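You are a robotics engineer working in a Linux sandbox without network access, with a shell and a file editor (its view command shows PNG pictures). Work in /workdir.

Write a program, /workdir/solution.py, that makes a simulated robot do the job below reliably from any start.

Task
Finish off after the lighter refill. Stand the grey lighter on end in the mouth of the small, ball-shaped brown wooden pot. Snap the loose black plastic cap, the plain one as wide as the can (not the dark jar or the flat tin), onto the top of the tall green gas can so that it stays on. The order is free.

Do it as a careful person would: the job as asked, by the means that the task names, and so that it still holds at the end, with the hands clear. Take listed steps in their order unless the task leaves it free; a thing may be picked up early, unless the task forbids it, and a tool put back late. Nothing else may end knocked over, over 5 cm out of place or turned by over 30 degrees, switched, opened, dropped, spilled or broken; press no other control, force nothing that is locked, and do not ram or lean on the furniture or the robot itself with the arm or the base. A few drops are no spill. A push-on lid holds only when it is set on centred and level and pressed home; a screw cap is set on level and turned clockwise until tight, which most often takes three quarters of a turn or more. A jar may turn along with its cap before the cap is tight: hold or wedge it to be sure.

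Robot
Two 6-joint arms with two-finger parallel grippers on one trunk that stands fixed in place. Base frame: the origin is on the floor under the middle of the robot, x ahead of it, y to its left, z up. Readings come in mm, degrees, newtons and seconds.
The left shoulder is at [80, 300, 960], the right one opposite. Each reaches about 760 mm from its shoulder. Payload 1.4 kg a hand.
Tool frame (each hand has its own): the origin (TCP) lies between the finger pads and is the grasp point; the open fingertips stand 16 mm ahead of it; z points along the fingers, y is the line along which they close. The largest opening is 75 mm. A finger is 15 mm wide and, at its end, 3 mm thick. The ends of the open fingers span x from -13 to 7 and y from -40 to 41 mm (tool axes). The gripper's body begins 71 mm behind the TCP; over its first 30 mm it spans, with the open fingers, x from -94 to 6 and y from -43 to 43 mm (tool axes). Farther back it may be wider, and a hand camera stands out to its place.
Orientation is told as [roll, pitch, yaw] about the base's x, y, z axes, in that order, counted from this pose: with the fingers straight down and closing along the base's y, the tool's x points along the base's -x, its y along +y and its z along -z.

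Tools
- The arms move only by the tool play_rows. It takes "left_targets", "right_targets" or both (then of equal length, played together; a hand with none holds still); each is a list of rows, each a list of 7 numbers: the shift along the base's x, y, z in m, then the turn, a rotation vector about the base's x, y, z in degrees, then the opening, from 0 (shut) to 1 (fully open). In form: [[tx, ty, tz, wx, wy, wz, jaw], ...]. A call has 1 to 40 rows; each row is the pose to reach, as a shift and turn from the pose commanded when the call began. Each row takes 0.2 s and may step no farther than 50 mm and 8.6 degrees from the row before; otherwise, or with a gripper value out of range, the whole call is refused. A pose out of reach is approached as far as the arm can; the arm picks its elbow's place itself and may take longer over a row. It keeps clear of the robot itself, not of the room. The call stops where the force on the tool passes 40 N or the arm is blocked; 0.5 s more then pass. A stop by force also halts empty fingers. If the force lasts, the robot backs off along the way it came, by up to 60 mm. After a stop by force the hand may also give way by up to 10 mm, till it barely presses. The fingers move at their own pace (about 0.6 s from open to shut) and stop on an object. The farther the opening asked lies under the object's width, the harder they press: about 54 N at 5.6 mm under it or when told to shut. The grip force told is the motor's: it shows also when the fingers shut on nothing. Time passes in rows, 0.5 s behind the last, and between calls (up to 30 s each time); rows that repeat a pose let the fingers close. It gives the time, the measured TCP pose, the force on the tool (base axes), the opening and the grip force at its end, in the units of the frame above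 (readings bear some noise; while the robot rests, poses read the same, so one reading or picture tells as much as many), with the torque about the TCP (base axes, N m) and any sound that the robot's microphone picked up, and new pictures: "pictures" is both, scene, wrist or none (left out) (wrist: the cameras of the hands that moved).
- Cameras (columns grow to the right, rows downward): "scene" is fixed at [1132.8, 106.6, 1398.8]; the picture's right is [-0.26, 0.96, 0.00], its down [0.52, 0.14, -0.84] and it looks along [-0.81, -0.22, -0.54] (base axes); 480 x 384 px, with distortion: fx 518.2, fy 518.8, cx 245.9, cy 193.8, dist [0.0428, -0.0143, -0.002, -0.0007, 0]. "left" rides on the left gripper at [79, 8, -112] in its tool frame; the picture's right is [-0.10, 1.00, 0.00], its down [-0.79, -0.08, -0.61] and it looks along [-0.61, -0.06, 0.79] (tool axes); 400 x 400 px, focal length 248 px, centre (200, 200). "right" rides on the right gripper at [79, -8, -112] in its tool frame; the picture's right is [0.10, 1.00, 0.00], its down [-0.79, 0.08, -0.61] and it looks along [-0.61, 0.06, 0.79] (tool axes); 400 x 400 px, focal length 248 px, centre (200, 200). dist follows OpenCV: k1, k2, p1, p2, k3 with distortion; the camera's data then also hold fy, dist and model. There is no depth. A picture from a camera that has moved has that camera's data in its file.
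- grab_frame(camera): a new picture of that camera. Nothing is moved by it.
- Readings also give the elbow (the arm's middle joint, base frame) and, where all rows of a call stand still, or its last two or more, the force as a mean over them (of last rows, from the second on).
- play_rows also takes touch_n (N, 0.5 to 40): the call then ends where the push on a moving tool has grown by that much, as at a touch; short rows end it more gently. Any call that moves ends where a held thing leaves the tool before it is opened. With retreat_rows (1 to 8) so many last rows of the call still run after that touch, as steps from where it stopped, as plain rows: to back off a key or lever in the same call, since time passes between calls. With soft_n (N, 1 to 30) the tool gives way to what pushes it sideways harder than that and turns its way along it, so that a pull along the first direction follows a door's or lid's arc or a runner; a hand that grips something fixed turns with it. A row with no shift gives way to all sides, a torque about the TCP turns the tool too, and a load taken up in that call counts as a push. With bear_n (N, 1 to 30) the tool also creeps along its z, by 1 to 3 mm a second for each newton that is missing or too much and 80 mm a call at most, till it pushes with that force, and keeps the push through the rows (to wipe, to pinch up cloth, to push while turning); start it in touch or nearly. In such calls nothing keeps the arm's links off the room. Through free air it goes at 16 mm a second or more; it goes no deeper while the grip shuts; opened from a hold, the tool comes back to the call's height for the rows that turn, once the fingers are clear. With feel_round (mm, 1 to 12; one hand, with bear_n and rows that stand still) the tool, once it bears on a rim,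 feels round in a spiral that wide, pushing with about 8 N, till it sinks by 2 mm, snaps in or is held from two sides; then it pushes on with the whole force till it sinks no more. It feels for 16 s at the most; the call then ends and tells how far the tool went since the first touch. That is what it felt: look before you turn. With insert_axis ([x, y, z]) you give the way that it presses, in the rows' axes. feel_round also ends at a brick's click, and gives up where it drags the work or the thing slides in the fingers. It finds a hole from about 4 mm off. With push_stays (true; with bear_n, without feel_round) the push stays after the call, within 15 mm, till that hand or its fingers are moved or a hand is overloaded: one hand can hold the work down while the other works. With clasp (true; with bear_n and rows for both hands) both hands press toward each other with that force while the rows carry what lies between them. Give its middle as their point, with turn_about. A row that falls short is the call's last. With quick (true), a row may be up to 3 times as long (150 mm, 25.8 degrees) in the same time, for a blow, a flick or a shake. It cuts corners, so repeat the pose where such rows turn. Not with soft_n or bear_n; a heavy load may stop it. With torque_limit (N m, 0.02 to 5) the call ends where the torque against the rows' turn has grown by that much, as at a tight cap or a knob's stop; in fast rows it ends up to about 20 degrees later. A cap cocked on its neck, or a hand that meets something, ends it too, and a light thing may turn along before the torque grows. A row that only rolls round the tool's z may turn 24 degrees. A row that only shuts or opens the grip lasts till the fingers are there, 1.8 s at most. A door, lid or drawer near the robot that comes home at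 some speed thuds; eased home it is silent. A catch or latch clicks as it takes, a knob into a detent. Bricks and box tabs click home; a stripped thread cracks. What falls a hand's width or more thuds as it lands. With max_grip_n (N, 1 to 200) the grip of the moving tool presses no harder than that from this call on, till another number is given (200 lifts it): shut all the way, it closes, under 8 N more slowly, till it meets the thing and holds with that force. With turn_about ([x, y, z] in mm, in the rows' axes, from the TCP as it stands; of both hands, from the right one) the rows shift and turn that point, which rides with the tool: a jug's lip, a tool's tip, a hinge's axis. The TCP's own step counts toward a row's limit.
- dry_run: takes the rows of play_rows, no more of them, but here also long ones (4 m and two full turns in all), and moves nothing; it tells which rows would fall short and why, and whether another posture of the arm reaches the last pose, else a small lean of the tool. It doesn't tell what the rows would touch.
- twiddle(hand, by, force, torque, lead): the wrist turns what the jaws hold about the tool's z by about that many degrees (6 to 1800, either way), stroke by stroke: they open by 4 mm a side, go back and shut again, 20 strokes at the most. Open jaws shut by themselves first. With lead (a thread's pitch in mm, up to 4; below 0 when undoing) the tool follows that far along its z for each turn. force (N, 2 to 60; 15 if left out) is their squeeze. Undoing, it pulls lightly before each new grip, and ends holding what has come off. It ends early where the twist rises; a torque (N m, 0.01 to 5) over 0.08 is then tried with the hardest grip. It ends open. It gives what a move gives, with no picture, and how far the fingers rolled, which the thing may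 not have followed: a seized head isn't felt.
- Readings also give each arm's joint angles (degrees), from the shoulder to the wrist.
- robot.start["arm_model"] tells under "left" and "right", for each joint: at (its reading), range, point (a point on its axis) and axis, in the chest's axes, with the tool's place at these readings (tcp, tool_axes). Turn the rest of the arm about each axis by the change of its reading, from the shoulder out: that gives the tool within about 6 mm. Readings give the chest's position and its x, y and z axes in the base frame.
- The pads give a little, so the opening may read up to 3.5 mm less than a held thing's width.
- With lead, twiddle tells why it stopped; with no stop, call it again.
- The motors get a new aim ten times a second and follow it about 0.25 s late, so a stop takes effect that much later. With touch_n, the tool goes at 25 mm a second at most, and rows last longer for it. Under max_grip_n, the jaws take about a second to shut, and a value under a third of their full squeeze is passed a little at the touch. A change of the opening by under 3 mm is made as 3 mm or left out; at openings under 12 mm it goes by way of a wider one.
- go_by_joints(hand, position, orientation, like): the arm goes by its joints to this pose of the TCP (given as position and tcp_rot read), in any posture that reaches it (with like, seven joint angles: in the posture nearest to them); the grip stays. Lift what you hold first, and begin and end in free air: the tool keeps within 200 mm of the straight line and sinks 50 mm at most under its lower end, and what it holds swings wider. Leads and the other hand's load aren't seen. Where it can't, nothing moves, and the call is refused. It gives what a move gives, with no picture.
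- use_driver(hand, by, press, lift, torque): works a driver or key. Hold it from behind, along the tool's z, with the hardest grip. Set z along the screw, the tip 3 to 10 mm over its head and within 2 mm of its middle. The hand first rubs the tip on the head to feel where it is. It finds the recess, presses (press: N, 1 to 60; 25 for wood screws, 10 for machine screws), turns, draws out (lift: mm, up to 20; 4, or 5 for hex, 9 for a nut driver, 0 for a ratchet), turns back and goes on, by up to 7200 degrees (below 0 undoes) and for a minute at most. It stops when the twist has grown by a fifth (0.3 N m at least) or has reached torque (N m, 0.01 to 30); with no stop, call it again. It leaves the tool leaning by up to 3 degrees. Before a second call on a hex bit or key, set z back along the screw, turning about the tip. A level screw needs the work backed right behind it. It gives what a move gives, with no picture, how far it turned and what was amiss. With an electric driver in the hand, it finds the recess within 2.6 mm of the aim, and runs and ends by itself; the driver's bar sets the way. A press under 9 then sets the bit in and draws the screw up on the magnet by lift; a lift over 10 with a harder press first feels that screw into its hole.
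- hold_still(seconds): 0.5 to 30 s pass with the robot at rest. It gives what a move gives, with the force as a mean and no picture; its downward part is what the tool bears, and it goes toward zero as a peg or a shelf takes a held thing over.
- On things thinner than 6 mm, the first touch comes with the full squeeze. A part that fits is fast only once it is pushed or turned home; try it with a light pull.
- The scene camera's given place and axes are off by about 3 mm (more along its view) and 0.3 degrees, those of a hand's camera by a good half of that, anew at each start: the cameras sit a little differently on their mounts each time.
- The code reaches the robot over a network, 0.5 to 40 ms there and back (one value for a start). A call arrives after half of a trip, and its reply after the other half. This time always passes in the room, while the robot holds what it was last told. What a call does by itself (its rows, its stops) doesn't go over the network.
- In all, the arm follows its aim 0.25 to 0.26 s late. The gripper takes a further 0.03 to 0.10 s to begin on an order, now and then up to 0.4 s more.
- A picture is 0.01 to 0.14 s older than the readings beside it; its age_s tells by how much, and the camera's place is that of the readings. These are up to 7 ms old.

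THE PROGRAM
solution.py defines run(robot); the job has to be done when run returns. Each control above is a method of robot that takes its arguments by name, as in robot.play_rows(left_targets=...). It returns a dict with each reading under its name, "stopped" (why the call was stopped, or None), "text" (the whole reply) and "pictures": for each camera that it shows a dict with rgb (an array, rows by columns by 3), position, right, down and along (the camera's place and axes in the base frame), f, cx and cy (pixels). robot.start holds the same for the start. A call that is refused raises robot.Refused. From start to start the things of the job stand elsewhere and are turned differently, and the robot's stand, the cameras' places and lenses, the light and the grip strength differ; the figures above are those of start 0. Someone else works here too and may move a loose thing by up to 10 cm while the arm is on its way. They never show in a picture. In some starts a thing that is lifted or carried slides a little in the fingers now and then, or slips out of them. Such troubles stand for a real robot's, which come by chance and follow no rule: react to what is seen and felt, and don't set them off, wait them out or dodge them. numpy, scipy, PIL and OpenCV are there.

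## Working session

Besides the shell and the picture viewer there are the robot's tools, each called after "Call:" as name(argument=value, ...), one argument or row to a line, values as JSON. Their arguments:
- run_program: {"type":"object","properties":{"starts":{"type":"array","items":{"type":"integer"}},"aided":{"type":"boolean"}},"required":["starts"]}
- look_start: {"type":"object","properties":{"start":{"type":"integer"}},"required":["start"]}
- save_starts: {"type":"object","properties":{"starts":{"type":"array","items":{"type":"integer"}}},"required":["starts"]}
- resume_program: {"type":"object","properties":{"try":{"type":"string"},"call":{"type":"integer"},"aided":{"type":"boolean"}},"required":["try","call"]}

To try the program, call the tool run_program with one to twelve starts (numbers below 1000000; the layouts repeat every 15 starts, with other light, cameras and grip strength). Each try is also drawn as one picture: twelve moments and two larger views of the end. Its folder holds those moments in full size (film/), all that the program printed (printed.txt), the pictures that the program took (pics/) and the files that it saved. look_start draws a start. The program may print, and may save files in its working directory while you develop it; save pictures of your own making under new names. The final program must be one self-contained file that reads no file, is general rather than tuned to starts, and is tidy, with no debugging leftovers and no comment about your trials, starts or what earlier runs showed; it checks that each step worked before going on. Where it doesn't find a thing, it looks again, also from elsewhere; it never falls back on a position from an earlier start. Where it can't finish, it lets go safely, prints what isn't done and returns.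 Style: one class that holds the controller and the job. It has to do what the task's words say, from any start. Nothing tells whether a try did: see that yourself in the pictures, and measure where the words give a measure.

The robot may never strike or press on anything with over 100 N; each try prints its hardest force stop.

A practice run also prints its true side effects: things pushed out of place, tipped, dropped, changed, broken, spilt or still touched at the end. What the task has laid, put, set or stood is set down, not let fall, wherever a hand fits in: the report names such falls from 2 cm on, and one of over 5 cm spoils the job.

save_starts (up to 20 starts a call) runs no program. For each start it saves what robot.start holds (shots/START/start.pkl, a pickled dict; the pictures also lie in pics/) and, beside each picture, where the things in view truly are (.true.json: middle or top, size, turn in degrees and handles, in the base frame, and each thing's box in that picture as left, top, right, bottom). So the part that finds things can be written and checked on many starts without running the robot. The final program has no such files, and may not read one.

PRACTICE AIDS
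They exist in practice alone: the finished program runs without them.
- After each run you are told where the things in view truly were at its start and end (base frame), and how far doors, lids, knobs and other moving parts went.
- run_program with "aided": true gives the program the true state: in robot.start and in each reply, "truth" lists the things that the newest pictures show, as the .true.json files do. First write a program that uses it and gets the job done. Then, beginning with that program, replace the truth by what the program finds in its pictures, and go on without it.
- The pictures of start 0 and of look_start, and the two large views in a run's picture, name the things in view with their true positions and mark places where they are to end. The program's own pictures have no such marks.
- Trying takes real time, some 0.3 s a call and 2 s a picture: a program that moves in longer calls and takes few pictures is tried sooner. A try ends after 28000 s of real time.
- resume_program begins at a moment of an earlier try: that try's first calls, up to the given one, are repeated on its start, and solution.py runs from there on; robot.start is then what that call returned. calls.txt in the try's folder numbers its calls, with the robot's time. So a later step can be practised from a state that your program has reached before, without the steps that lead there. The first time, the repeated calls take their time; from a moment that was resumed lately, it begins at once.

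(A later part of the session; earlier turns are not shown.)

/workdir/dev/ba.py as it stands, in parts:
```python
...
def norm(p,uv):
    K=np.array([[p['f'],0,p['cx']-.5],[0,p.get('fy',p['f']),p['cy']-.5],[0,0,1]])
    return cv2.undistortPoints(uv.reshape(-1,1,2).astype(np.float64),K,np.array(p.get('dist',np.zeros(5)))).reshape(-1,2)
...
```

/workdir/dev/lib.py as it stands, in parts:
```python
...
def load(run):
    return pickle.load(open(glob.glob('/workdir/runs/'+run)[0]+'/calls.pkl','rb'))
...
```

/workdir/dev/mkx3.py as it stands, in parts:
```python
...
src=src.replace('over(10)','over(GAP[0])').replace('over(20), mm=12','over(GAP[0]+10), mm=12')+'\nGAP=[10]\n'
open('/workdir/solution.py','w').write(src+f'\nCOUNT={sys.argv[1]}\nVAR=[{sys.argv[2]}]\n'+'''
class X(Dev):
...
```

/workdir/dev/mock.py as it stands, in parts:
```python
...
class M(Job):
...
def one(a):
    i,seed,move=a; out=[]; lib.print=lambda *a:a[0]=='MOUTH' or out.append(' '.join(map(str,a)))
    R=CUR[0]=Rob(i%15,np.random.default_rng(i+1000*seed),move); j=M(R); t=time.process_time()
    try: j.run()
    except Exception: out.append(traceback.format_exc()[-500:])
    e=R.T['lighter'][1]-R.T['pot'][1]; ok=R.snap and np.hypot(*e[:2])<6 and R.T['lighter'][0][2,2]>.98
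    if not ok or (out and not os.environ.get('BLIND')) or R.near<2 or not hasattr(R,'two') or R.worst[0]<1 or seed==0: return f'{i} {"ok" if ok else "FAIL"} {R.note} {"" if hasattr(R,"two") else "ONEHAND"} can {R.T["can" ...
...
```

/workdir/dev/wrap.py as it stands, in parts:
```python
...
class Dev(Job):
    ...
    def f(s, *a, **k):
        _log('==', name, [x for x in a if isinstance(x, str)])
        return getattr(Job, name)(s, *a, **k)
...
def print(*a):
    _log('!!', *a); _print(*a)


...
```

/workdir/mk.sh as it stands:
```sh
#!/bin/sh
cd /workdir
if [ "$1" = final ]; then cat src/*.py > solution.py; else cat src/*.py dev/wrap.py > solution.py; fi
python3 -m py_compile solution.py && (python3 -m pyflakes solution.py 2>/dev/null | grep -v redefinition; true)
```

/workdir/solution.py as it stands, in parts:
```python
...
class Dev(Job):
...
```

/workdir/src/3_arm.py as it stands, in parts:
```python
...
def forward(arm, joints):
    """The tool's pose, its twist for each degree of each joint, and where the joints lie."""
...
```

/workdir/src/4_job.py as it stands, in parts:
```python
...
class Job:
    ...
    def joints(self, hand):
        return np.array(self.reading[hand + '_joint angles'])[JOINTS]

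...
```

```bash
cd /workdir/dev; cat > lv.py <<'E'
import mock,lib,sys,traceback
from mock import *
_f=M.follow
def follow(s,hand,path):
    st=[f.name for f in traceback.extract_stack() if f.filename.endswith('4_job.py')]
    if st[-1]=='cross':
        P=np.array([forward(s.arms[hand],j)[0][1] for j in [s.joints(hand)]+list(path)])
        print(hand,'>'.join(st[3:-1]),len(path),P[0].round(),'top',P[:,2].max().round(),'minx',P[:,0].min().round(),P[-1].round())
    return _f(s,hand,path)
M.follow=follow
for i in map(int,sys.argv[1:]): print(one((i,0,None)))
E
OMP_NUM_THREADS=1 python3 lv.py 2 13
```

```text
right fetch_lighter>find>overlook>travel 19 [ 394. -303.  884.] top 995.0 minx 394.0 [414. -48. 995.]
right fetch_lighter>plan_lighter>seek_spots>overlook>travel 16 [414. -48. 995.] top 995.0 minx 414.0 [ 433. -268.  991.]
right fetch_lighter>take>travel 21 [ 433. -268.  991.] top 991.0 minx 433.0 [437.  -1. 838.]
right lay_lighter>set_down>travel 43 [461.   1. 804.] top 873.0 minx 395.0 [ 471. -283.  811.]
right fetch_lighter>take>travel 19 [ 471. -298.  829.] top 878.0 minx 450.0 [ 469. -254.  821.]
right stand_lighter>travel 31 [ 468. -254.  801.] top 929.0 minx 468.0 [ 511. -260.  879.]
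right check_lighter>overlook>travel 31 [ 500. -261.  843.] top 990.0 minx 478.0 [ 478. -263.  990.]
right fetch_cap>prepare>overlook>travel>park 15 [ 478. -263.  990.] top 990.0 minx 341.0 [ 341. -253.  955.]
left fetch_cap>prepare>overlook>travel 27 [302. 298. 890.] top 997.0 minx 232.0 [399.  80. 995.]
left fetch_cap>take>travel 31 [399.  80. 995.] top 1012.0 minx 339.0 [ 562. -102.  848.]
left seat_cap>travel 41 [ 584. -120.  797.] top 1075.0 minx 401.0 [ 463.   65. 1005.]
left press_cap>travel 17 [451.  69. 982.] top 1005.0 minx 451.0 [ 480.   56. 1005.]
right press_cap>tap>holding_can 28 [ 341. -253.  955.] top 955.0 minx 341.0 [402.  -6. 871.]
left press_cap>park 25 [ 479.   55. 1004.] top 1007.0 minx 288.0 [357. 249. 950.]
right  30 [401.  -6. 871.] top 955.0 minx 340.0 [ 340. -252.  955.]
2 ok   can [499.  63.] pot [ 581. -265.] rows 690 calls 65 cpu 5 (3, 'pot') arms 23 []
right fetch_lighter>find>overlook>travel 21 [ 399. -302.  884.] top 995.0 minx 399.0 [429.  11. 995.]
right fetch_lighter>plan_lighter>seek_spots>overlook>travel 18 [429.  11. 995.] top 997.0 minx 429.0 [ 438. -273.  995.]
right fetch_lighter>take>travel 23 [ 438. -273.  995.] top 995.0 minx 438.0 [495.  98. 851.]
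right lay_lighter>set_down>travel 43 [516.  97. 819.] top 886.0 minx 454.0 [ 524. -270.  814.]
right fetch_lighter>take>travel 19 [ 524. -284.  832.] top 880.0 minx 524.0 [ 524. -237.  828.]
right stand_lighter>travel 35 [ 524. -238.  809.] top 943.0 minx 524.0 [ 561. -231.  893.]
right check_lighter>overlook>travel 30 [ 550. -232.  860.] top 997.0 minx 523.0 [ 523. -236.  997.]
right fetch_cap>prepare>overlook>travel>park 20 [ 523. -236.  997.] top 997.0 minx 343.0 [ 343. -257.  952.]
left fetch_cap>prepare>overlook>travel 35 [398. 303. 885.] top 1005.0 minx 258.0 [453. 141. 995.]
left fetch_cap>take>travel 27 [453. 141. 995.] top 1017.0 minx 387.0 [609.  12. 864.]
left seat_cap>travel 36 [647.   7. 824.] top 1072.0 minx 429.0 [ 497.  178. 1013.]
left press_cap>travel 16 [483. 182. 991.] top 1016.0 minx 483.0 [ 517.  173. 1016.]
right press_cap>tap>holding_can 25 [ 343. -257.  952.] top 952.0 minx 343.0 [456.  79. 888.]
left press_cap>park 27 [ 518.  172. 1018.] top 1069.0 minx 335.0 [335. 257. 950.]
right  26 [454.  78. 889.] top 951.0 minx 342.0 [ 342. -257.  951.]
13 ok   can [549. 163.] pot [ 636. -224.] rows 705 calls 64 cpu 5 (2, 'pot') arms 51 []
```

```bash
cd /workdir; diff -r src keep/src_063 | grep -c '^[<>]'; mkdir -p keep/src_069; cp src/*.py keep/src_069/
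cat > dev/mkw.py <<'E'
"""mkw.py 'plan' : wrapper build whose chosen watches see nothing. plan = {layout: [(stage, nth watch in it), ...]}"""
import sys,os
os.system('/workdir/mk.sh')
open('/workdir/solution.py','a').write(f'''

_PLAN = {sys.argv[1]}
_watch, _track, _search = Dev.watch, Dev.track, Dev.search
Dev.blind = None
def _w(s, hand, name):
    if not hasattr(s, 'plan'):
        sc = s.robot.start['pictures']['scene']['position']
        s.plan, s.count = list(_PLAN[min(_PLAN, key=lambda k: np.linalg.norm(np.subtract(k, sc)))]), {{}}
    st = [f.name for f in _tb.extract_stack() if f.name in 'take seat_cap stand_lighter press_cap holding_can lay_lighter'.split()][-1]
    st = st + ':' + name
    s.count[st] = s.count.get(st, 0) + 1
    if (st, s.count[st]) in s.plan:
        s.blind = name; print('BLIND', st, s.count[st])
    try: return _watch(s, hand, name)
    finally: s.blind = None
Dev.watch = _w
Dev.track = lambda s, view, name: name != s.blind and _track(s, view, name)
Dev.search = lambda s, view, name, *a, **k: name != s.blind and _search(s, view, name, *a, **k)
''')
E
python3 - <<'E'
import pickle
for n in (2,7,10,13,4):
    print(n,pickle.load(open(f'/workdir/shots/{n}/start.pkl','rb'))['pictures']['scene']['position'])
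E
```

```text
69
2 [1383.4  -42.4 1647. ]
7 [ 692.3 -510.6 1611.1]
10 [ 897.1  -39.8 1622.2]
13 [ 212.2  381.7 1624.6]
4 [ 811.1 -638.4 1809.2]
```

```bash
cd /workdir; python3 dev/mkw.py "{(1042.6,353.2,1389.5):[('seat_cap:can',1)], (692.3,-510.6,1611.1):[('stand_lighter:pot',1),('stand_lighter:pot',3),('take:cap',3)], (897.1,-39.8,1622.2):[('seat_cap:can',1),('seat_cap:can',2),('seat_cap:can',5)], (212.2,381.7,1624.6):[('take:lighter',3),('holding_can:can',2)], (811.1,-638.4,1809.2):[('stand_lighter:pot',1),('stand_lighter:pot',2),('stand_lighter:pot',4),('press_cap:can',2)]}"; python3 -m py_compile solution.py; tail -22 solution.py | head -5
```

```text
        open('log.txt', 'w').write('\n'.join(_LOG) + '\n')
        _pk.dump(dict(start=robot.start, calls=rob.calls, moves=job.moves), open('calls.pkl', 'wb'))
        _pk.dump(job.shots, open('shots.pkl', 'wb'))
```

Call:
run_program(
  starts=[137732,7,10,13,4],
)

```text
start 137732: the program ran to its end; ended at 246 s after 131 calls; force stops 0; side effects: none; picture: runs/069_start137732/film.png
truly, at the start (base frame, mm): pocket lighter middle [478.0, -5.0, 768.0], turned -85.0 degrees; small wooden pot middle [581.0, -265.0, 784.0], turned 71.0 degrees; butane can middle [499.0, 63.0, 857.0], turned -75.0 degrees; square file middle [433.0, 217.0, 763.0], turned -65.0 degrees; mechanical pencil middle [499.0, 169.0, 764.0], turned -48.0 degrees; steel micro spatula middle [465.0, 105.0, 762.0], turned 6.0 degrees; push pin middle [488.0, -47.0, 765.0], turned 76.0 degrees; stubby screwdriver middle [562.0, 171.0, 770.0], turned 14.0 degrees; can cap middle [600.0, -100.0, 778.0], turned 0.0 degrees; paper tissue strip middle [480.0, -24.0, 761.0], its own corners [[427.0, -193.0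, 760.0], [523.0, -193.0, 760.0], [545.0, 145.0, 771.0], [441.0, 129.0, 763.0]], 100% lying open; ballpoint pen middle [566.0, 165.0, 765.0], turned -94.0 degrees; clipper lever middle [604.0, 241.0, 767.0], turned to -0.0 degrees (shut 0.0, open 360.0); nail clipper middle [605.0, 243.0, 765.0], turned -109.0 degrees; thick filling nozzle middle [450.0, 28.0, 767.0], turned 0.0 degrees; brass spacer middle [618.0, 281.0, 764.0], turned 16.0 degrees; chewing gum pack middle [617.0, 184.0, 764.0], turned -39.0 degrees
truly, at the end (base frame, mm): pocket lighter middle [580.0, -262.0, 804.0], turned -85.0 degrees; small wooden pot middle [581.0, -265.0, 784.0], turned 71.0 degrees; butane can middle [501.0, 63.0, 857.0], turned -75.0 degrees; square file middle [433.0, 217.0, 763.0], turned -65.0 degrees; can cap middle [501.0, 63.0, 959.0], turned -8.0 degrees; mechanical pencil middle [499.0, 169.0, 764.0], turned -48.0 degrees; stubby screwdriver middle [562.0, 171.0, 770.0], turned 14.0 degrees; thick filling nozzle middle [441.0, 37.0, 764.0], turned 62.0 degrees; ballpoint pen middle [566.0, 165.0, 765.0], turned -94.0 degrees; push pin middle [487.0, -45.0, 765.0], turned 79.0 degrees; paper tissue strip middle [477.0, -24.0, 761.0], its own corners [[430.0, -194.0, 760.0], [525.0, -191.0, 760.0], [538.0, 146.0, 770.0], [434.0, 128.0, 762.0]], 100% lying open; chewing gum pack middle [617.0, 184.0, 764.0], turned -39.0 degrees; splitter lead middle [580.0, 92.0, 764.0]; smoked box lid middle [682.0, 261.0, 863.0], turned to -0.0 degrees (shut 0.0, open 110.0); splitter socket middle [552.0, 47.0, 765.0], turned 82.0 degrees; splitter lead middle [588.0, 88.0, 764.0]
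truly, parts that move: clipper lever turns from 0 (shut) to 360 (open) degrees: -0 at the start, -0 to -0 on the way, -0 at the end; torch button slides from 0 (shut) to 2 (open) mm: -0 at the start, -0 to -0 on the way, -0 at the end; gas lever slides from 0 (shut) to 3 (open) mm: -0 at the start, -0 to -0 on the way, -0 at the end; spark wheel turns from 0 (shut) to 360 (open) degrees: 0 at the start, 0 to 0 on the way, 0 at the end; valve stem slides from 0 (shut) to 2 (open) mm: -0 at the start, -0 to -0 on the way, -0 at the end; task lamp button slides from 0 (shut) to 3 (open) mm: -0 at the start, -0 to -0 on the way, -0 at the end; smoked box lid turns from 0 (shut) to 110 (open) degrees: -0 at the start, -0 to -0 on the way, -0 at the end
Setback: the left arm cannot reach.
BLIND seat_cap:can 1
Setback: the can is not where it was.
t 245.9 calls 131 pics 52 cpu 22

start 7: the program ran to its end; ended at 294 s after 151 calls; force stops 0; side effects: none; picture: runs/069_start7/film.png
truly, at the start (base frame, mm): pocket lighter middle [478.0, 45.0, 768.0], turned -85.0 degrees; small wooden pot middle [647.0, -277.0, 784.0], turned -46.0 degrees; butane can middle [499.0, 113.0, 857.0], turned -75.0 degrees; square file middle [433.0, 267.0, 763.0], turned -65.0 degrees; mechanical pencil middle [499.0, 219.0, 764.0], turned -48.0 degrees; steel micro spatula middle [465.0, 155.0, 762.0], turned 6.0 degrees; stubby screwdriver middle [562.0, 221.0, 770.0], turned 14.0 degrees; ballpoint pen middle [566.0, 215.0, 765.0], turned -94.0 degrees; clipper lever middle [604.0, 291.0, 767.0], turned to -0.0 degrees (shut 0.0, open 360.0); nail clipper middle [605.0, 293.0, 765.0], turned -109.0 degrees; brass spacer middle [618.0, 331.0, 764.0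], turned 16.0 degrees; thick filling nozzle middle [450.0, 78.0, 767.0], turned 0.0 degrees; chewing gum pack middle [617.0, 234.0, 764.0], turned -39.0 degrees; splitter lead middle [580.0, 142.0, 764.0]; splitter lead middle [588.0, 138.0, 764.0]; splitter socket middle [552.0, 97.0, 765.0], turned 82.0 degrees
truly, at the end (base frame, mm): pocket lighter middle [645.0, -276.0, 804.0], turned -84.0 degrees; small wooden pot middle [647.0, -277.0, 784.0], turned -46.0 degrees; butane can middle [502.0, 111.0, 857.0], turned -75.0 degrees; can cap middle [502.0, 110.0, 960.0], turned 9.0 degrees; mechanical pencil middle [499.0, 219.0, 764.0], turned -48.0 degrees; stubby screwdriver middle [562.0, 221.0, 770.0], turned 14.0 degrees; ballpoint pen middle [566.0, 215.0, 765.0], turned -94.0 degrees; clipper lever middle [604.0, 291.0, 767.0], turned to -0.0 degrees (shut 0.0, open 360.0); splitter lead middle [580.0, 142.0, 764.0]; nail clipper middle [605.0, 293.0, 765.0], turned -109.0 degrees; splitter socket middle [552.0, 97.0, 765.0], turned 82.0 degrees; paper tissue strip middle [481.0, 24.0, 762.0], its own corners [[434.0, -146.0, 760.0], [529.0, -143.0, 760.0], [540.0, 195.0, 771.0], [436.0, 176.0, 763.0]], 100% lying open; splitter lead middle [588.0, 138.0, 764.0]; chewing gum pack middle [617.0, 234.0, 764.0], turned -39.0 degrees; splitter socket middle [565.0, 95.0, 765.0], turned 88.0 degrees; thin gold ring middle [583.0, 118.0, 762.0], turned 19.0 degrees
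truly, parts that move: clipper lever turns from 0 (shut) to 360 (open) degrees: -0 at the start, -0 to -0 on the way, -0 at the end; gas lever slides from 0 (shut) to 3 (open) mm: -0 at the start, -0 to -0 on the way, -0 at the end; spark wheel turns from 0 (shut) to 360 (open) degrees: 0 at the start, 0 to 0 on the way, 0 at the end; valve stem slides from 0 (shut) to 2 (open) mm: -0 at the start, -0 to -0 on the way, -0 at the end; torch button slides from 0 (shut) to 2 (open) mm: -0 at the start, -0 to -0 on the way, -0 at the end
BLIND stand_lighter:pot 1
Setback: the pot is not where it was.
BLIND stand_lighter:pot 3
Setback: the pot is not where it was.
BLIND take:cap 3
Setback: the cap is not where it was.
t 293.5 calls 151 pics 62 cpu 30

start 10: the program ran to its end; ended at 336 s after 165 calls; force stops 0; side effects: none; picture: runs/069_start10/film.png
truly, at the start (base frame, mm): pocket lighter middle [478.0, 95.0, 768.0], turned -85.0 degrees; small wooden pot middle [570.0, -241.0, 784.0], turned -122.0 degrees; butane can middle [499.0, 163.0, 857.0], turned -75.0 degrees; square file middle [433.0, 317.0, 763.0], turned -65.0 degrees; mechanical pencil middle [499.0, 269.0, 764.0], turned -48.0 degrees; steel micro spatula middle [465.0, 205.0, 762.0], turned 6.0 degrees; stubby screwdriver middle [562.0, 271.0, 770.0], turned 14.0 degrees; ballpoint pen middle [566.0, 265.0, 765.0], turned -94.0 degrees; thick filling nozzle middle [450.0, 128.0, 767.0], turned 0.0 degrees; clipper lever middle [604.0, 341.0, 767.0], turned to -0.0 degrees (shut 0.0, open 360.0); splitter lead middle [580.0, 192.0, 764.0]; nail clipper middle [605.0, 343.0, 765.0], turned -109.0 degrees; splitter socket middle [552.0, 147.0, 765.0], turned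 82.0 degrees; chewing gum pack middle [617.0, 284.0, 764.0], turned -39.0 degrees; splitter lead middle [588.0, 188.0, 764.0]; splitter socket middle [565.0, 145.0, 765.0], turned 88.0 degrees
truly, at the end (base frame, mm): pocket lighter middle [572.0, -242.0, 804.0], turned -79.0 degrees; small wooden pot middle [570.0, -241.0, 784.0], turned -121.0 degrees; butane can middle [497.0, 163.0, 857.0], turned -75.0 degrees; can cap middle [497.0, 163.0, 959.0], turned -2.0 degrees; square file middle [433.0, 317.0, 763.0], turned -65.0 degrees; mechanical pencil middle [499.0, 269.0, 764.0], turned -48.0 degrees; spark wheel middle [573.0, -244.0, 843.0], turned to 0.0 degrees (shut 0.0, open 360.0); stubby screwdriver middle [562.0, 271.0, 770.0], turned 14.0 degrees; ballpoint pen middle [566.0, 265.0, 765.0], turned -94.0 degrees; paper tissue strip middle [479.0, 77.0, 762.0], its own corners [[426.0, -92.0, 760.0], [521.0, -92.0, 760.0], [544.0, 244.0, 768.0], [440.0, 230.0, 762.0]], 100% lying open; splitter socket middle [552.0, 147.0, 765.0], turned 82.0 degrees; splitter lead middle [580.0, 192.0, 764.0]; push pin middle [487.0, 56.0, 765.0], turned 80.0 degrees; splitter socket middle [565.0, 145.0, 765.0], turned 88.0 degrees; splitter lead middle [588.0, 188.0, 764.0]; thin gold ring middle [583.0, 168.0, 762.0], turned 19.0 degrees
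truly, parts that move: clipper lever turns from 0 (shut) to 360 (open) degrees: -0 at the start, -0 to -0 on the way, -0 at the end; gas lever slides from 0 (shut) to 3 (open) mm: -0 at the start, -0 to -0 on the way, -0 at the end; spark wheel turns from 0 (shut) to 360 (open) degrees: 0 at the start, 0 to 0 on the way, 0 at the end; torch button slides from 0 (shut) to 2 (open) mm: -0 at the start, -0 to -0 on the way, -0 at the end; valve stem slides from 0 (shut) to 2 (open) mm: -0 at the start, -0 to -0 on the way, -0 at the end
BLIND seat_cap:can 1
Setback: the can is not where it was.
BLIND seat_cap:can 2
Setback: the can is not where it was.
BLIND seat_cap:can 5
Setback: the can is not where it was.
Setback: the cap is not on the can.
t 335.7 calls 165 pics 63 cpu 29

start 13: the program ran to its end; ended at 304 s after 166 calls; force stops 0; side effects: none; picture: runs/069_start13/film.png
truly, at the start (base frame, mm): pocket lighter middle [528.0, 95.0, 768.0], turned -85.0 degrees; small wooden pot middle [636.0, -224.0, 784.0], turned 173.0 degrees; butane can middle [549.0, 163.0, 857.0], turned -75.0 degrees; square file middle [483.0, 317.0, 763.0], turned -65.0 degrees; steel micro spatula middle [515.0, 205.0, 762.0], turned 6.0 degrees; mechanical pencil middle [549.0, 269.0, 764.0], turned -48.0 degrees; stubby screwdriver middle [612.0, 271.0, 770.0], turned 14.0 degrees; thick filling nozzle middle [500.0, 128.0, 767.0], turned 0.0 degrees; ballpoint pen middle [616.0, 265.0, 765.0], turned -94.0 degrees; splitter lead middle [630.0, 192.0, 764.0]; clipper lever middle [654.0, 341.0, 767.0], turned to -0.0 degrees (shut 0.0, open 360.0); paper tissue strip middle [530.0, 76.0, 761.0], its own corners [[477.0, -93.0, 760.0], [573.0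, -93.0, 760.0], [595.0, 245.0, 771.0], [491.0, 229.0, 763.0]], 100% lying open; nail clipper middle [655.0, 343.0, 765.0], turned -109.0 degrees; splitter lead middle [638.0, 188.0, 764.0]; chewing gum pack middle [667.0, 284.0, 764.0], turned -39.0 degrees; thin gold ring middle [633.0, 168.0, 762.0], turned 19.0 degrees
truly, at the end (base frame, mm): pocket lighter middle [636.0, -225.0, 804.0], turned -76.0 degrees; small wooden pot middle [636.0, -224.0, 784.0], turned 173.0 degrees; butane can middle [548.0, 162.0, 857.0], turned -76.0 degrees; can cap middle [548.0, 162.0, 959.0], turned 3.0 degrees; mechanical pencil middle [549.0, 269.0, 764.0], turned -48.0 degrees; stubby screwdriver middle [612.0, 271.0, 770.0], turned 14.0 degrees; paper tissue strip middle [530.0, 76.0, 761.0], its own corners [[476.0, -93.0, 760.0], [572.0, -93.0, 760.0], [595.0, 245.0, 771.0], [491.0, 230.0, 763.0]], 100% lying open; ballpoint pen middle [616.0, 265.0, 765.0], turned -94.0 degrees; push pin middle [538.0, 55.0, 765.0], turned 76.0 degrees; splitter socket middle [602.0, 147.0, 765.0], turned 82.0 degrees; splitter lead middle [630.0, 192.0, 764.0]; splitter socket middle [615.0, 145.0, 765.0], turned 88.0 degrees; splitter lead middle [638.0, 188.0, 764.0]; thin gold ring middle [633.0, 168.0, 762.0], turned 19.0 degrees; clipper lever middle [654.0, 341.0, 767.0], turned to -0.0 degrees (shut 0.0, open 360.0); nail clipper middle [655.0, 343.0, 765.0], turned -109.0 degrees
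truly, parts that move: clipper lever turns from 0 (shut) to 360 (open) degrees: -0 at the start, -0 to -0 on the way, -0 at the end; gas lever slides from 0 (shut) to 3 (open) mm: -0 at the start, -0 to -0 on the way, -0 at the end; spark wheel turns from 0 (shut) to 360 (open) degrees: 0 at the start, 0 to 0 on the way, 0 at the end; torch button slides from 0 (shut) to 2 (open) mm: -0 at the start, -0 to -0 on the way, -0 at the end; upper ear cup turns from 0 (shut) to 60 (open) degrees: -0 at the start, -0 to -0 on the way, -0 at the end; valve stem slides from 0 (shut) to 2 (open) mm: -0 at the start, -0 to -0 on the way, -0 at the end
BLIND take:lighter 3
Setback: the lighter is not where it was.
Setback: the left arm cannot reach.
BLIND holding_can:can 2
Setback: the can is not where it was.
t 303.8 calls 166 pics 67 cpu 33

start 4: the program ran to its end; ended at 336 s after 174 calls; force stops 0; side effects: none; picture: runs/069_start4/film.png
truly, at the start (base frame, mm): pocket lighter middle [478.0, 45.0, 768.0], turned -85.0 degrees; small wooden pot middle [501.0, -195.0, 784.0], turned -97.0 degrees; butane can middle [499.0, 113.0, 857.0], turned -75.0 degrees; square file middle [433.0, 267.0, 763.0], turned -65.0 degrees; mechanical pencil middle [499.0, 219.0, 764.0], turned -48.0 degrees; steel micro spatula middle [465.0, 155.0, 762.0], turned 6.0 degrees; stubby screwdriver middle [562.0, 221.0, 770.0], turned 14.0 degrees; ballpoint pen middle [566.0, 215.0, 765.0], turned -94.0 degrees; clipper lever middle [604.0, 291.0, 767.0], turned to -0.0 degrees (shut 0.0, open 360.0); nail clipper middle [605.0, 293.0, 765.0], turned -109.0 degrees; brass spacer middle [618.0, 331.0, 764.0], turned 16.0 degrees; thick filling nozzle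 middle [450.0, 78.0, 767.0], turned 0.0 degrees; chewing gum pack middle [617.0, 234.0, 764.0], turned -39.0 degrees; splitter lead middle [580.0, 142.0, 764.0]; splitter lead middle [588.0, 138.0, 764.0]; splitter socket middle [552.0, 97.0, 765.0], turned 82.0 degrees
truly, at the end (base frame, mm): pocket lighter middle [500.0, -196.0, 804.0], turned -72.0 degrees; small wooden pot middle [501.0, -195.0, 784.0], turned -97.0 degrees; butane can middle [500.0, 115.0, 857.0], turned -75.0 degrees; spark wheel middle [501.0, -198.0, 843.0], turned to 0.0 degrees (shut 0.0, open 360.0); can cap middle [499.0, 115.0, 959.0], turned 9.0 degrees; mechanical pencil middle [499.0, 219.0, 764.0], turned -48.0 degrees; stubby screwdriver middle [562.0, 221.0, 770.0], turned 14.0 degrees; ballpoint pen middle [566.0, 215.0, 765.0], turned -94.0 degrees; clipper lever middle [604.0, 291.0, 767.0], turned to -0.0 degrees (shut 0.0, open 360.0); splitter lead middle [580.0, 142.0, 764.0]; splitter socket middle [552.0, 97.0, 765.0], turned 82.0 degrees; paper tissue strip middle [483.0, 26.0, 763.0], its own corners [[431.0, -142.0, 760.0], [527.0, -141.0, 760.0], [548.0, 180.0, 792.0], [448.0, 180.0, 768.0]], 100% lying open; nail clipper middle [605.0, 293.0, 765.0], turned -109.0 degrees; splitter lead middle [588.0, 138.0, 764.0]; chewing gum pack middle [617.0, 234.0, 764.0], turned -39.0 degrees; splitter socket middle [565.0, 95.0, 765.0], turned 88.0 degrees
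truly, parts that move: clipper lever turns from 0 (shut) to 360 (open) degrees: -0 at the start, -0 to -0 on the way, -0 at the end; valve stem slides from 0 (shut) to 2 (open) mm: -0 at the start, -0 to -0 on the way, -0 at the end; gas lever slides from 0 (shut) to 3 (open) mm: -0 at the start, -0 to -0 on the way, -0 at the end; spark wheel turns from 0 (shut) to 360 (open) degrees: 0 at the start, 0 to 0 on the way, 0 at the end; torch button slides from 0 (shut) to 2 (open) mm: -0 at the start, -0 to -0 on the way, -0 at the end
BLIND stand_lighter:pot 1
Setback: the pot is not where it was.
BLIND stand_lighter:pot 2
Setback: the pot is not where it was.
BLIND stand_lighter:pot 4
Setback: the pot is not where it was.
Setback: the lighter is not in the pot.
BLIND press_cap:can 2
Setback: the can is not where it was.
t 336.4 calls 174 pics 67 cpu 33
```

```bash
cd /workdir; sed -n '/== tap/,$p' runs/069_start137732/log.txt | cut -c1-210 | head -32; python3 - <<'E'
import pickle
S=pickle.load(open('/workdir/runs/069_start137732/shots.pkl','rb'))
print([(n,c[0]) for n,c,_,_ in S])
E
```

```text
== tap ['left']
#115 t=208.2 play_rows right n=29  [417.7, -7.7, 860.1] [-5.9, -73.3, 42.1] w 75.1 F [0.9, -0.3, 2.0]   | miss [-1.9, -0.1, -4.1]
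   [116 right] track can ok merit 0.85 m 0.85 sh 1.00 sur 1.4 tw [0.7, 2.5, 3.8] at [510.0, 63.0, 869.0]
#117 t=211.2 play_rows right n=11  [459.6, 28.2, 860.0] [-6.6, -73.8, 42.5] w 75.1 F [-3.2, -1.9, 2.1]   | miss [1.4, 0.3, -1.3]
   [118 right] track can ok merit 0.80 m 0.80 sh 0.78 sur 2.2 tw [1.4, -0.6, 4.4] at [510.2, 63.4, 869.0]
#119 t=214.3 play_rows right n=11  [503.9, 63.3, 859.0] [-7.6, -74.5, 43.7] w 75.1 F [-3.9, -3.4, 2.1]   | miss [1.9, -0.9, 1.3]
== settle ['right']
   [120 right] track can ok merit 0.82 m 0.82 sh 0.43 sur 1.5 tw [3.1, -0.9, -0.1] at [510.5, 63.4, 869.0]
#121 t=216.0 play_rows right n=3 {'max_grip_n': 50} [503.9, 62.8, 857.7] [-7.8, -74.4, 43.9] w 52.0 F [-3.1, -2.5, 2.1]   | miss [-0.2, -0.3, -1.9]
#122 t=218.8 play_rows left n=11 {'quick': True} [501.0, 66.9, 1009.6] [-0.9, -24.5, -28.3] w 0.0 F [4.6, -0.6, 3.0]  snap | miss [-0.0, -1.3, -3.7] | miss [0.7, 0.5, 0.3]
#123 t=220.1 play_rows right n=3 {'max_grip_n': 200} [504.6, 62.8, 856.9] [-8.5, -74.5, 44.6] w 74.8 F [-0.7, 1.0, 1.8]   | miss [-0.1, -0.1, -1.0]
#124 t=224.9 play_rows right n=21  [420.8, -10.6, 865.2] [-7.7, -73.5, 43.8] w 74.8 F [2.0, 2.3, -2.1]   | miss [0.3, -2.3, -2.9]
#125 t=228.8 play_rows left n=17  [476.1, 85.0, 1014.2] [-0.4, -24.9, -27.9] w 0.0 F [5.8, -3.4, 2.0]   | miss [1.4, 1.8, -0.2]
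#126 t=230.8 play_rows left n=3 {'max_grip_n': 200} [476.0, 84.6, 1014.0] [-0.5, -24.8, -28.0] w 75.1 F [0.3, 0.2, 0.1]   | miss [-0.3, -1.1, 0.2]
== check_cap
   [127 left] track can ok merit 0.77 m 0.77 sh 0.84 sur 0.5 tw [0.9, 1.3, -1.3] at [511.6, 64.3, 869.0]
   ONCAN True merit 0.74
#128 t=238.1 play_rows left n=31  [338.9, 261.4, 973.6] [-0.2, -6.6, -0.1] w 75.1 F [3.1, -0.7, 1.5]   | miss [-0.5, 1.5, 1.6]
#129 t=239.1 play_rows left n=2  [331.3, 260.4, 959.0] [-0.2, -4.6, -0.4] w 75.1 F [0.8, 0.6, 1.7]   | miss [-0.5, -0.0, -0.9]
#130 t=245.9 play_rows right n=31  [337.6, -266.1, 964.4] [-5.4, -7.1, 2.9] w 74.8 F [0.9, 0.7, -1.2]   | miss [1.3, -0.7, 1.6]
   [131 scene] track can ok merit 0.86 m 0.86 sh 1.00 sur 0.8 tw [-5.5, -3.7, -6.0] at [511.2, 63.3, 869.0]
   [131 scene] track pot ok merit 0.77 m 0.77 sh 1.00 sur 0.6 tw [-4.4, -5.9, -6.5] at [588.0, -264.1, 785.0]
[(1, 's'), (3, 'r'), (5, 'r'), (8, 'r'), (10, 'r'), (12, 'r'), (14, 'r'), (16, 'r'), (19, 'r'), (22, 'r'), (26, 'r'), (29, 'r'), (31, 'r'), (33, 'r'), (35, 'r'), (37, 'r'), (40, 'r'), (43, 'r'), (45, 'r'), (47, 'r'), (49, 'r'), (56, 'r'), (57, 's'), (59, 'r'), (62, 'l'), (65, 'l'), (67, 'l'), (69, 'l'), (71, 'l'), (73, 'l'), (75, 'l'), (77, 'l'), (79, 'l'), (82, 'l'), (85, 'l'), (87, 'l'), (91, 'r'), (94, 'l'), (96, 'l'), (98, 'l'), (100, 'l'), (102, 'l'), (104, 'l'), (107, 'l'), (109, 'l'), (112, 'l'), (114, 'l'), (116, 'r'), (118, 'r'), (120, 'r'), (127, 'l'), (131, 's')]
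```

```bash
cd /workdir; python3 - <<'E'
import pickle,cv2,numpy as np
S={n:im for n,c,im,_ in pickle.load(open('/workdir/runs/069_start137732/shots.pkl','rb'))}
ims=[]
for n in (3,59,91,109,112,114,116,127):
    im=cv2.resize(S[n][:250,:,::-1],None,fx=1,fy=1); im=np.ascontiguousarray(im); cv2.putText(im,str(n),(3,14),0,.5,(0,255,255)); ims.append(im)
cv2.imwrite('v/a.png',np.vstack([np.hstack(ims[:4]),np.hstack(ims[4:])]))
E
cat dev/q7.py | head -30
```

```text
from lib import *
for run in sys.argv[1:]:
    L=load(run); C=L['calls']; print(run); prev=None; T={}
    for i,(n,k,o) in enumerate(C):
        if k.get('quick'):
            def can(rng):
                for j in rng:
                    for t in (C[j][2].get('truth') or []) if j<len(C) and C[j][0]=='grab_frame' else []:
                        if t['name']=='butane can': return t['centre'],t['tilt']
            print(' ',i+1,'dL',np.round(np.array(o['left_position'])-prev['left_position']).astype(int).tolist(),'dR',np.round(np.array(o['right_position'])-prev['right_position']).astype(int).tolist(),'w',prev['right_grip_width'],o['right_grip_width'],'g',prev['right_grip_force'],'peak',round(max(r[2] for r in k['right_targets'])*1e3) if 'right_targets' in k else '',can(range(i-1,0,-1)),can(range(i+1,i+9)),(o['stopped'] or '')[:60],o.get('heard') or '')
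        if n!='grab_frame': prev=o
```

View /workdir/v/a.png

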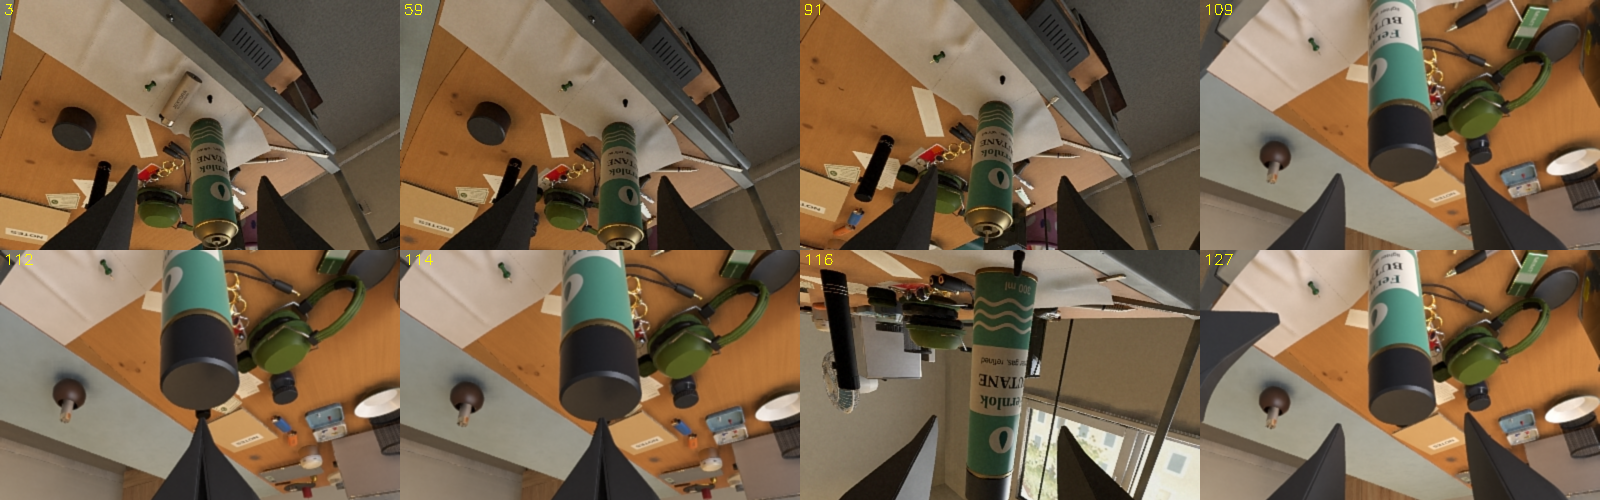

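```bash
cd /workdir/dev; cat q.py; cat mkx3.py; ls ../runs | grep "^06[12]\|^05[578]"; python3 q.py '062_start203967' '062_start490318' '062_start989226' 2>&1 | cut -c1-200 | head -50
```

```text
from lib import *
for run in sys.argv[1:]:
    L=load(run); C=L['calls']; arms={h:make_arm(L['start'],h) for h in HANDS}; prev=None; print(run)
    for i,(n,k,o) in enumerate(C):
        if k.get('quick'):
            d={h:twist_between(rpose(prev,h),rpose(o,h)).round() for h in HANDS}
            pk={h:np.array(k[h+'_targets'])[np.linalg.norm(np.array(k[h+'_targets'])[:,:3],axis=1).argmax()][:6]*[1e3,1e3,1e3,1,1,1] for h in HANDS if h+'_targets' in k}
            print(' ',i+1,'L',d['left'][3:].astype(int).tolist(),'R',d['right'].astype(int).tolist(),'peak',[v.round().astype(int).tolist() for v in pk.values()],'pitch',round(prev['left_tcp_rot'][1]),(o['stopped'] or '')[11:30])
        if n!='grab_frame': prev=o
"""mkx2.py n "(push,pull),.." : aided repeated two-hand taps through the real press_cap (cap only)"""
import sys,glob
src = ''.join(open(f).read() for f in sorted(glob.glob('/workdir/src/*.py'))) + open('/workdir/dev/wrap.py').read()
src=src.replace('over(10)','over(GAP[0])').replace('over(20), mm=12','over(GAP[0]+10), mm=12')+'\nGAP=[10]\n'
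open('/workdir/solution.py','w').write(src+f'\nCOUNT={sys.argv[1]}\nVAR=[{sys.argv[2]}]\n'+'''
class X(Dev):
    ph=[]
    def truth(self):
        self.robot.grab_frame(camera='scene'); T=self.robot.truth
        return np.array(T['paper tissue strip']['own_corners'])[:,:2],np.array(T['butane can']['centre'][:2]),T['butane can']['yaw'],T['butane can']['tilt']
    def drive(self, paths, **k):
        if k.get('max_grip_n')==50 or k.get('quick'): self.ph.append(self.truth())
        z0=self.reading['right_position'][2]
        try: return super().drive(paths, **k)
        finally:
            if k.get('quick'):
                self.ph.append(self.truth())
                o=[c[2] for c in self.robot.calls if c[1].get('quick')][-1]
                self.note=('!' if 'snap' in str(o.get('heard')) else '')+('B' if 'blocked' in str(o['stopped']) else 'F' if o['stopped'] else '')+('s' if 'short' in o['text'] else '')+str(len(paths))+f' g{GAP[0]} R{o["right_position"][2]-z0:.0f}'
    def run(self):
        self.observe('scene', ['can', 'pot', 'cap', 'torch'])
        self.overlook('right', self.places['can'][1] - [0, 50, 0])
        self.persist(lambda: self.capped and not self.holder('cap') and not self.check_cap('left') or self.advance_cap()); a=self.truth(); out=[]
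        self.park=lambda hand: None
        for k in range(COUNT):
            GAP[0],*v=VAR[k%len(VAR)]; TAPS[:]=[v]; self.snapped=False; self.note='-'; self.ph=[]
            try: self.press_cap()
            except RuntimeError as e:
                if 'snap' not in str(e): self.note+=' '+str(e)[:50]
            b=self.truth(); P=self.ph+[b]; out.append(self.note+' '+' '.join(f'{np.linalg.norm(a[0]-b[0],axis=1).max():.0f}/{np.linalg.norm(a[1]-b[1]):.0f}' for a,b in zip(P,P[1:])))
            if b[3]>5: break
        _print('; '.join(out), 'nozzle', self.robot.truth['thick filling nozzle']['centre'])
Dev = X
''')
055_start882178
057_start882178
058_start450015
058_start534937
058_start995307
061_start276113
061_start490318
061_start809201
062_start203967
062_start490318
062_start989226
062_start203967
  48 L [-2, -3, 13] R [0, 0, 0, 1, 1, 0] peak [[-15, 0, -37, 3, 7, -1], [17, 18, 111, 12, -13, 1]] pitch -25 
  72 L [1, 0, 15] R [0, 0, 0, 0, 0, 0] peak [[-12, 5, -36, 3, 7, 0], [17, 18, 114, 13, -13, 0]] pitch -26 
  96 L [0, 0, 11] R [0, 0, 0, -2, -1, 0] peak [[-13, 4, -39, 3, 7, 0], [18, 18, 113, 13, -13, 0]] pitch -25 
  122 L [2, 0, 14] R [0, 0, 0, -1, 0, -1] peak [[-12, 5, -38, 3, 7, 0], [19, 18, 113, 13, -13, 0]] pitch -25 
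  148 L [1, 1, 14] R [0, 0, 0, 1, 1, 0] peak [[-13, 5, -37, 3, 7, 0], [18, 19, 116, 13, -13, 0]] pitch -25 
  174 L [-1, 1, 8] R [0, 0, 0, 0, 1, 0] peak [[-15, 5, -40, 3, 8, 0], [18, 17, 113, 13, -13, 0]] pitch -26 
  200 L [3, -1, 12] R [6, -6, 0, 10, 10, 46] peak [[-13, 3, -37, 3, 7, 0], [18, 16, 111, 13, -13, 0]] pitch -25 
  224 L [2, 2, 12] R [0, 0, 0, 2, -1, 0] peak [[-12, 11, -39, 3, 8, 1], [19, 18, 116, 13, -13, 0]] pitch -28 
  248 L [0, -2, 14] R [0, 0, 0, 1, 0, 0] peak [[-16, 2, -39, 3, 8, -1], [16, 18, 116, 13, -13, 1]] pitch -28 
  272 L [1, -2, 11] R [0, 0, 0, 1, -1, 0] peak [[-15, 4, -41, 3, 8, 0], [18, 17, 117, 13, -14, 0]] pitch -28 
062_start490318
  55 L [0, 3, 12] R [1, 0, 0, 1, 0, 0] peak [[-16, 10, -47, 3, 9, 0], [13, 13, 129, 14, -14, 0]] pitch -30 
  81 L [1, -1, 17] R [5, -5, 0, 7, 8, 39] peak [[-16, 6, -42, 3, 8, 0], [12, 13, 129, 14, -14, 0]] pitch -29 
  107 L [-1, -1, 8] R [0, 0, 0, 1, 1, 0] peak [[-17, 4, -43, 2, 9, 0], [13, 14, 132, 14, -14, 0]] pitch -30 
  133 L [3, 2, 14] R [0, 0, 0, 1, 1, 0] peak [[-14, 10, -43, 2, 8, 0], [13, 13, 127, 13, -13, 0]] pitch -30 
  159 L [4, -2, 12] R [0, 0, 0, 1, 1, 0] peak [[-16, 4, -43, 2, 8, 0], [11, 11, 132, 14, -14, 0]] pitch -29 
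  187 L [1, 1, 12] R [0, 0, 0, 1, 0, 0] peak [[-14, 11, -43, 3, 8, 1], [11, 12, 131, 14, -13, 0]] pitch -30 
  215 L [0, 4, 11] R [0, 0, 0, 0, 2, 0] peak [[-17, 11, -46, 2, 9, 1], [11, 11, 134, 14, -14, 0]] pitch -30 
  243 L [0, -1, 12] R [0, 0, 0, 1, -1, 0] peak [[-17, 6, -46, 3, 9, 0], [13, 13, 136, 14, -14, 0]] pitch -33 
  275 L [0, -3, 14] R [0, 0, 0, 1, 0, 0] peak [[-19, -1, -33, 2, 8, -1], [12, 13, 136, 14, -14, 0]] pitch -32 
  307 L [1, -1, 14] R [0, 0, 0, 1, 0, 0] peak [[-17, 6, -36, 2, 7, 0], [11, 13, 135, 14, -14, 1]] pitch -32 
062_start989226
  54 L [2, 1, 11] R [0, 0, 0, -1, 1, 0] peak [[-12, 11, -38, 3, 7, 1], [17, 15, 115, 13, -14, 0]] pitch -27 
  78 L [-2, -2, 14] R [0, 0, 0, 0, 1, 0] peak [[-14, 4, -36, 4, 7, 0], [17, 14, 112, 12, -13, 0]] pitch -25 
  108 L [2, -2, 11] R [0, 0, 0, 0, 1, 0] peak [[-10, 7, -32, 3, 6, 0], [16, 15, 113, 13, -13, 0]] pitch -24 
  132 L [1, 0, 10] R [1, 0, 0, -1, 1, 0] peak [[-12, 8, -37, 4, 7, 0], [16, 14, 116, 13, -13, 0]] pitch -24 
  162 L [0, -1, 10] R [0, 1, 0, -2, 0, -1] peak [[-12, 7, -37, 4, 7, 0], [18, 15, 106, 12, -13, -1]] pitch -24 
  186 L [-2, 1, 13] R [0, 0, 0, -1, 1, 0] peak [[-12, 7, -35, 3, 7, 0], [18, 18, 117, 13, -13, 0]] pitch -24 
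  212 L [-2, -3, 12] R [5, -4, 0, 7, 8, 33] peak [[-15, 2, -37, 4, 7, 0], [17, 16, 105, 12, -13, 0]] pitch -24 
  238 L [1, 0, 9] R [6, -6, 0, 10, 10, 47] peak [[-13, 5, -38, 3, 7, 0], [17, 14, 118, 14, -13, -1]] pitch -24 
```

```bash
cd /workdir; for d in runs/06[12]_* runs/058_* runs/055_*; do echo $d; grep -v "^Setback\|^t " $d/printed.txt | cut -c1-420; done; ls dev/se.py; sed -n 1,30p dev/se.py | cut -c1-200; ls runs/064_start483075
```

```text
runs/061_start276113
!2 g13 R40 0/1 10/12 1/0; 2 g10 R-0 0/0 5/1 6/4; 2 g13 R-0 1/0 2/0 1/1; 2 g10 R-0 0/0 6/2 1/2; 2 g13 R-0 0/0 4/0 0/1; 2 g10 R-0 0/0 2/0 0/1; 2 g13 R-1 0/0 1/1 1/0; 2 g10 R0 1/1 4/3 1/2; 2 g13 R30 0/0 7/16 1/1; 2 g10 R-0 0/0 4/1 1/0; 2 g13 R-0 1/0 2/2 0/1; 2 g10 R-0 0/1 2/1 0/0 nozzle [459.0, 84.0, 767.0]
runs/061_start490318
Traceback (most recent call last):
  File "solution.py", line 1489, in run
    job.run()
    ~~~~~~~^^
  File "solution.py", line 1525, in run
    try: self.press_cap()
         ~~~~~~~~~~~~~~^^
  File "solution.py", line 1468, in f
    return getattr(Job, name)(s, *a, **k)
           ~~~~~~~~~~~~~~~~~~^^^^^^^^^^^^
  File "solution.py", line 1183, in press_cap
    self.tap(hand)
    ~~~~~~~~^^^^^^
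  File "solution.py", line 1468, in f
    return getattr(Job, name)(s, *a, **k)
           ~~~~~~~~~~~~~~~~~~^^^^^^^^^^^^
  File "solution.py", line 1157, in tap
    self.drive(paths, quick=True)
    ~~~~~~~~~~^^^^^^^^^^^^^^^^^^^
  File "solution.py", line 1515, in drive
    self.ph.append(self.truth())
                   ~~~~~~~~~~^^
  File "solution.py", line 1508, in truth
    return np.array(T['paper tissue strip']['own_corners'])[:,:2],np.array(T['butane can']['centre'][:2]),T['butane can']['yaw'],T['butane can']['tilt']
                    ~^^^^^^^^^^^^^^^^^^^^^^
KeyError: 'paper tissue strip'

runs/061_start809201
!2 g13 R-1 0/2 0/3 0/1; 2 g10 R-1 0/1 0/2 0/0; 2 g13 R-1 1/1 1/1 1/1; 2 g10 R-0 1/1 1/1 1/2; 2 g13 R0 0/0 0/1 0/0; 2 g10 R-1 0/1 1/1 1/1; 2 g13 R-0 0/0 1/1 0/0; 2 g10 R-0 0/2 0/2 1/1; 2 g13 R0 0/1 1/1 0/0; 2 g10 R-0 0/0 1/0 0/1; 2 g13 R-0 0/1 1/2 1/1; 2 g10 R-0 0/1 1/1 2/1 nozzle [450.0, 79.0, 767.0]
runs/062_start203967
!2 g14 R-0 0/0 0/1 0/1; 2 g14 R-0 0/1 0/0 0/0; 2 g14 R-0 0/0 0/2 0/0; 2 g14 R-1 0/0 0/0 0/0; 2 g14 R0 0/0 0/2 0/0; 2 g14 R-0 0/1 1/0 1/2; 2 g14 R46 0/1 5/13 2/1; 2 g14 R-0 0/0 1/1 1/0; 2 g14 R-0 1/1 0/1 0/1; 2 g14 R-0 0/1 1/1 1/1 nozzle [450.0, 78.0, 767.0]
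runs/062_start490318
!2 g14 R0 0/1 0/0 0/1; 2 g14 R39 0/0 4/13 1/1; 2 g14 R0 1/1 1/1 1/1; 2 g14 R-0 1/1 1/1 1/1; 2 g14 R0 0/1 0/3 0/0; 2 g14 R-0 0/0 2/2 1/3; 2 g14 R-0 1/0 1/1 1/1; 2 g14 R-0 1/1 1/1 0/0; 2 g14 R0 1/1 1/1 1/2; 2 g14 R-0 1/1 1/0 1/2 nozzle [500.0, 129.0, 767.0]
runs/062_start989226
!2 g14 R0 0/0 1/2 0/1; 2 g14 R-0 0/1 1/1 1/1; 2 g14 R-0 1/0 13/2 1/0; 2 g14 R-0 1/1 1/1 2/2; 2 g14 R-1 1/3 2/3 1/2; 2 g14 R-0 0/0 1/2 0/0; 2 g14 R33 0/0 10/6 3/1; 2 g14 R47 0/1 5/8 1/3; - the can is not where it was ; - the can is not where it was  nozzle [450.0, 79.0, 767.0]
runs/058_start450015
2 0/0/0 0/1/0 0/0/0; !2 0/0/0 0/2/0 0/1/0; 2 0/0/0 0/1/0 1/1/0; 2 0/1/0 4/4/0 0/1/0; 2 0/1/0 7/1/0 1/1/0 nozzle [500.0, 78.0, 767.0]
runs/058_start534937
2 1/1/0 1/4/1 1/1/0; !2 0/1/0 0/1/0 0/0/0; 2 0/0/0 0/1/0 0/1/0; 2 1/1/0 0/1/1 0/1/1; 2 1/0/1 1/1/1 1/3/0 nozzle [450.0, 78.0, 767.0]
runs/058_start995307
!2 0/0/0 1/0/0 0/0/0; 2 1/1/1 1/5/1 1/0/0; 2 0/0/0 1/2/0 0/1/0; 2 0/1/0 1/5/2 0/0/2; 2 1/0/2 1/2/2 1/2/0 nozzle [450.0, 78.0, 767.0]
runs/055_start882178
(2, 7) tissue 1 can [548, 164, 857] 0 103.0 dz [7, 0]  
(4, 8) tissue 0 can [548, 165, 857] 0 103.0 dz [14, 1]  snap
(5, 9) tissue 1 can [547, 165, 857] 1 103.0 dz [8, 1]  
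(6, 10) tissue 1 can [548, 166, 857] 1 103.0 dz [11, 1]  
(8, 10) tissue 0 can [547, 167, 857] 1 103.0 dz [16, 1]  
(8, 10) tissue 0 can [546, 167, 857] 0 103.0 dz [12, 0]  
(10, 10) tissue 0 can [546, 166, 857] 0 103.0 dz [13, 0]  
(10, 10) tissue 1 can [546, 167, 857] 1 103.0 dz [4, 1]  
(6, 10) tissue 1 can [546, 167, 857] 1 103.0 dz [8, 0]  
(6, 10) tissue 0 can [546, 167, 857] 0 103.0 dz [12, 1]  
(6, 10) tissue 0 can [546, 167, 857] 1 103.0 dz [11, 1]  
(6, 10) tissue 0 can [546, 167, 857] 1 103.0 dz [6, 1]  
dev/se.py
"""se.py prefix : how far other things moved (from logged truth)"""
import sys,glob,pickle,numpy as np
for d in sorted(glob.glob('/workdir/runs/'+sys.argv[1]+'*'),key=lambda d:(d.split('/')[-1][:3],int(d.split('start')[1]))):
    L=pickle.load(open(d+'/calls.pkl','rb')); first={}; last={}
    for o in [L['start']]+[c[2] for c in L['calls']]:
        for t in o.get('truth') or []:
            first.setdefault(t['name'],t); last[t['name']]=t
    out=[]
    for n,a in first.items():
        b=last[n]
        if 'centre' not in a or n in('pocket lighter','can cap'): continue
        m=np.linalg.norm(np.subtract(a['centre'],b['centre'])); ti=abs(a.get('tilt',0)-b.get('tilt',0))
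        s=''
        if 'own_corners' in a: s=' c%d'%np.linalg.norm(np.subtract(a['own_corners'],b['own_corners']),axis=1).max()
        if m>3 or ti>10 or s: out.append(f"{n.split()[-1]} {m:.0f}"+(f' t{ti}' if ti>5 else '')+s)
    print(d.split('/')[-1],'; '.join(out))
calls.txt
film
film.png
pics
printed.txt
solution.py
```

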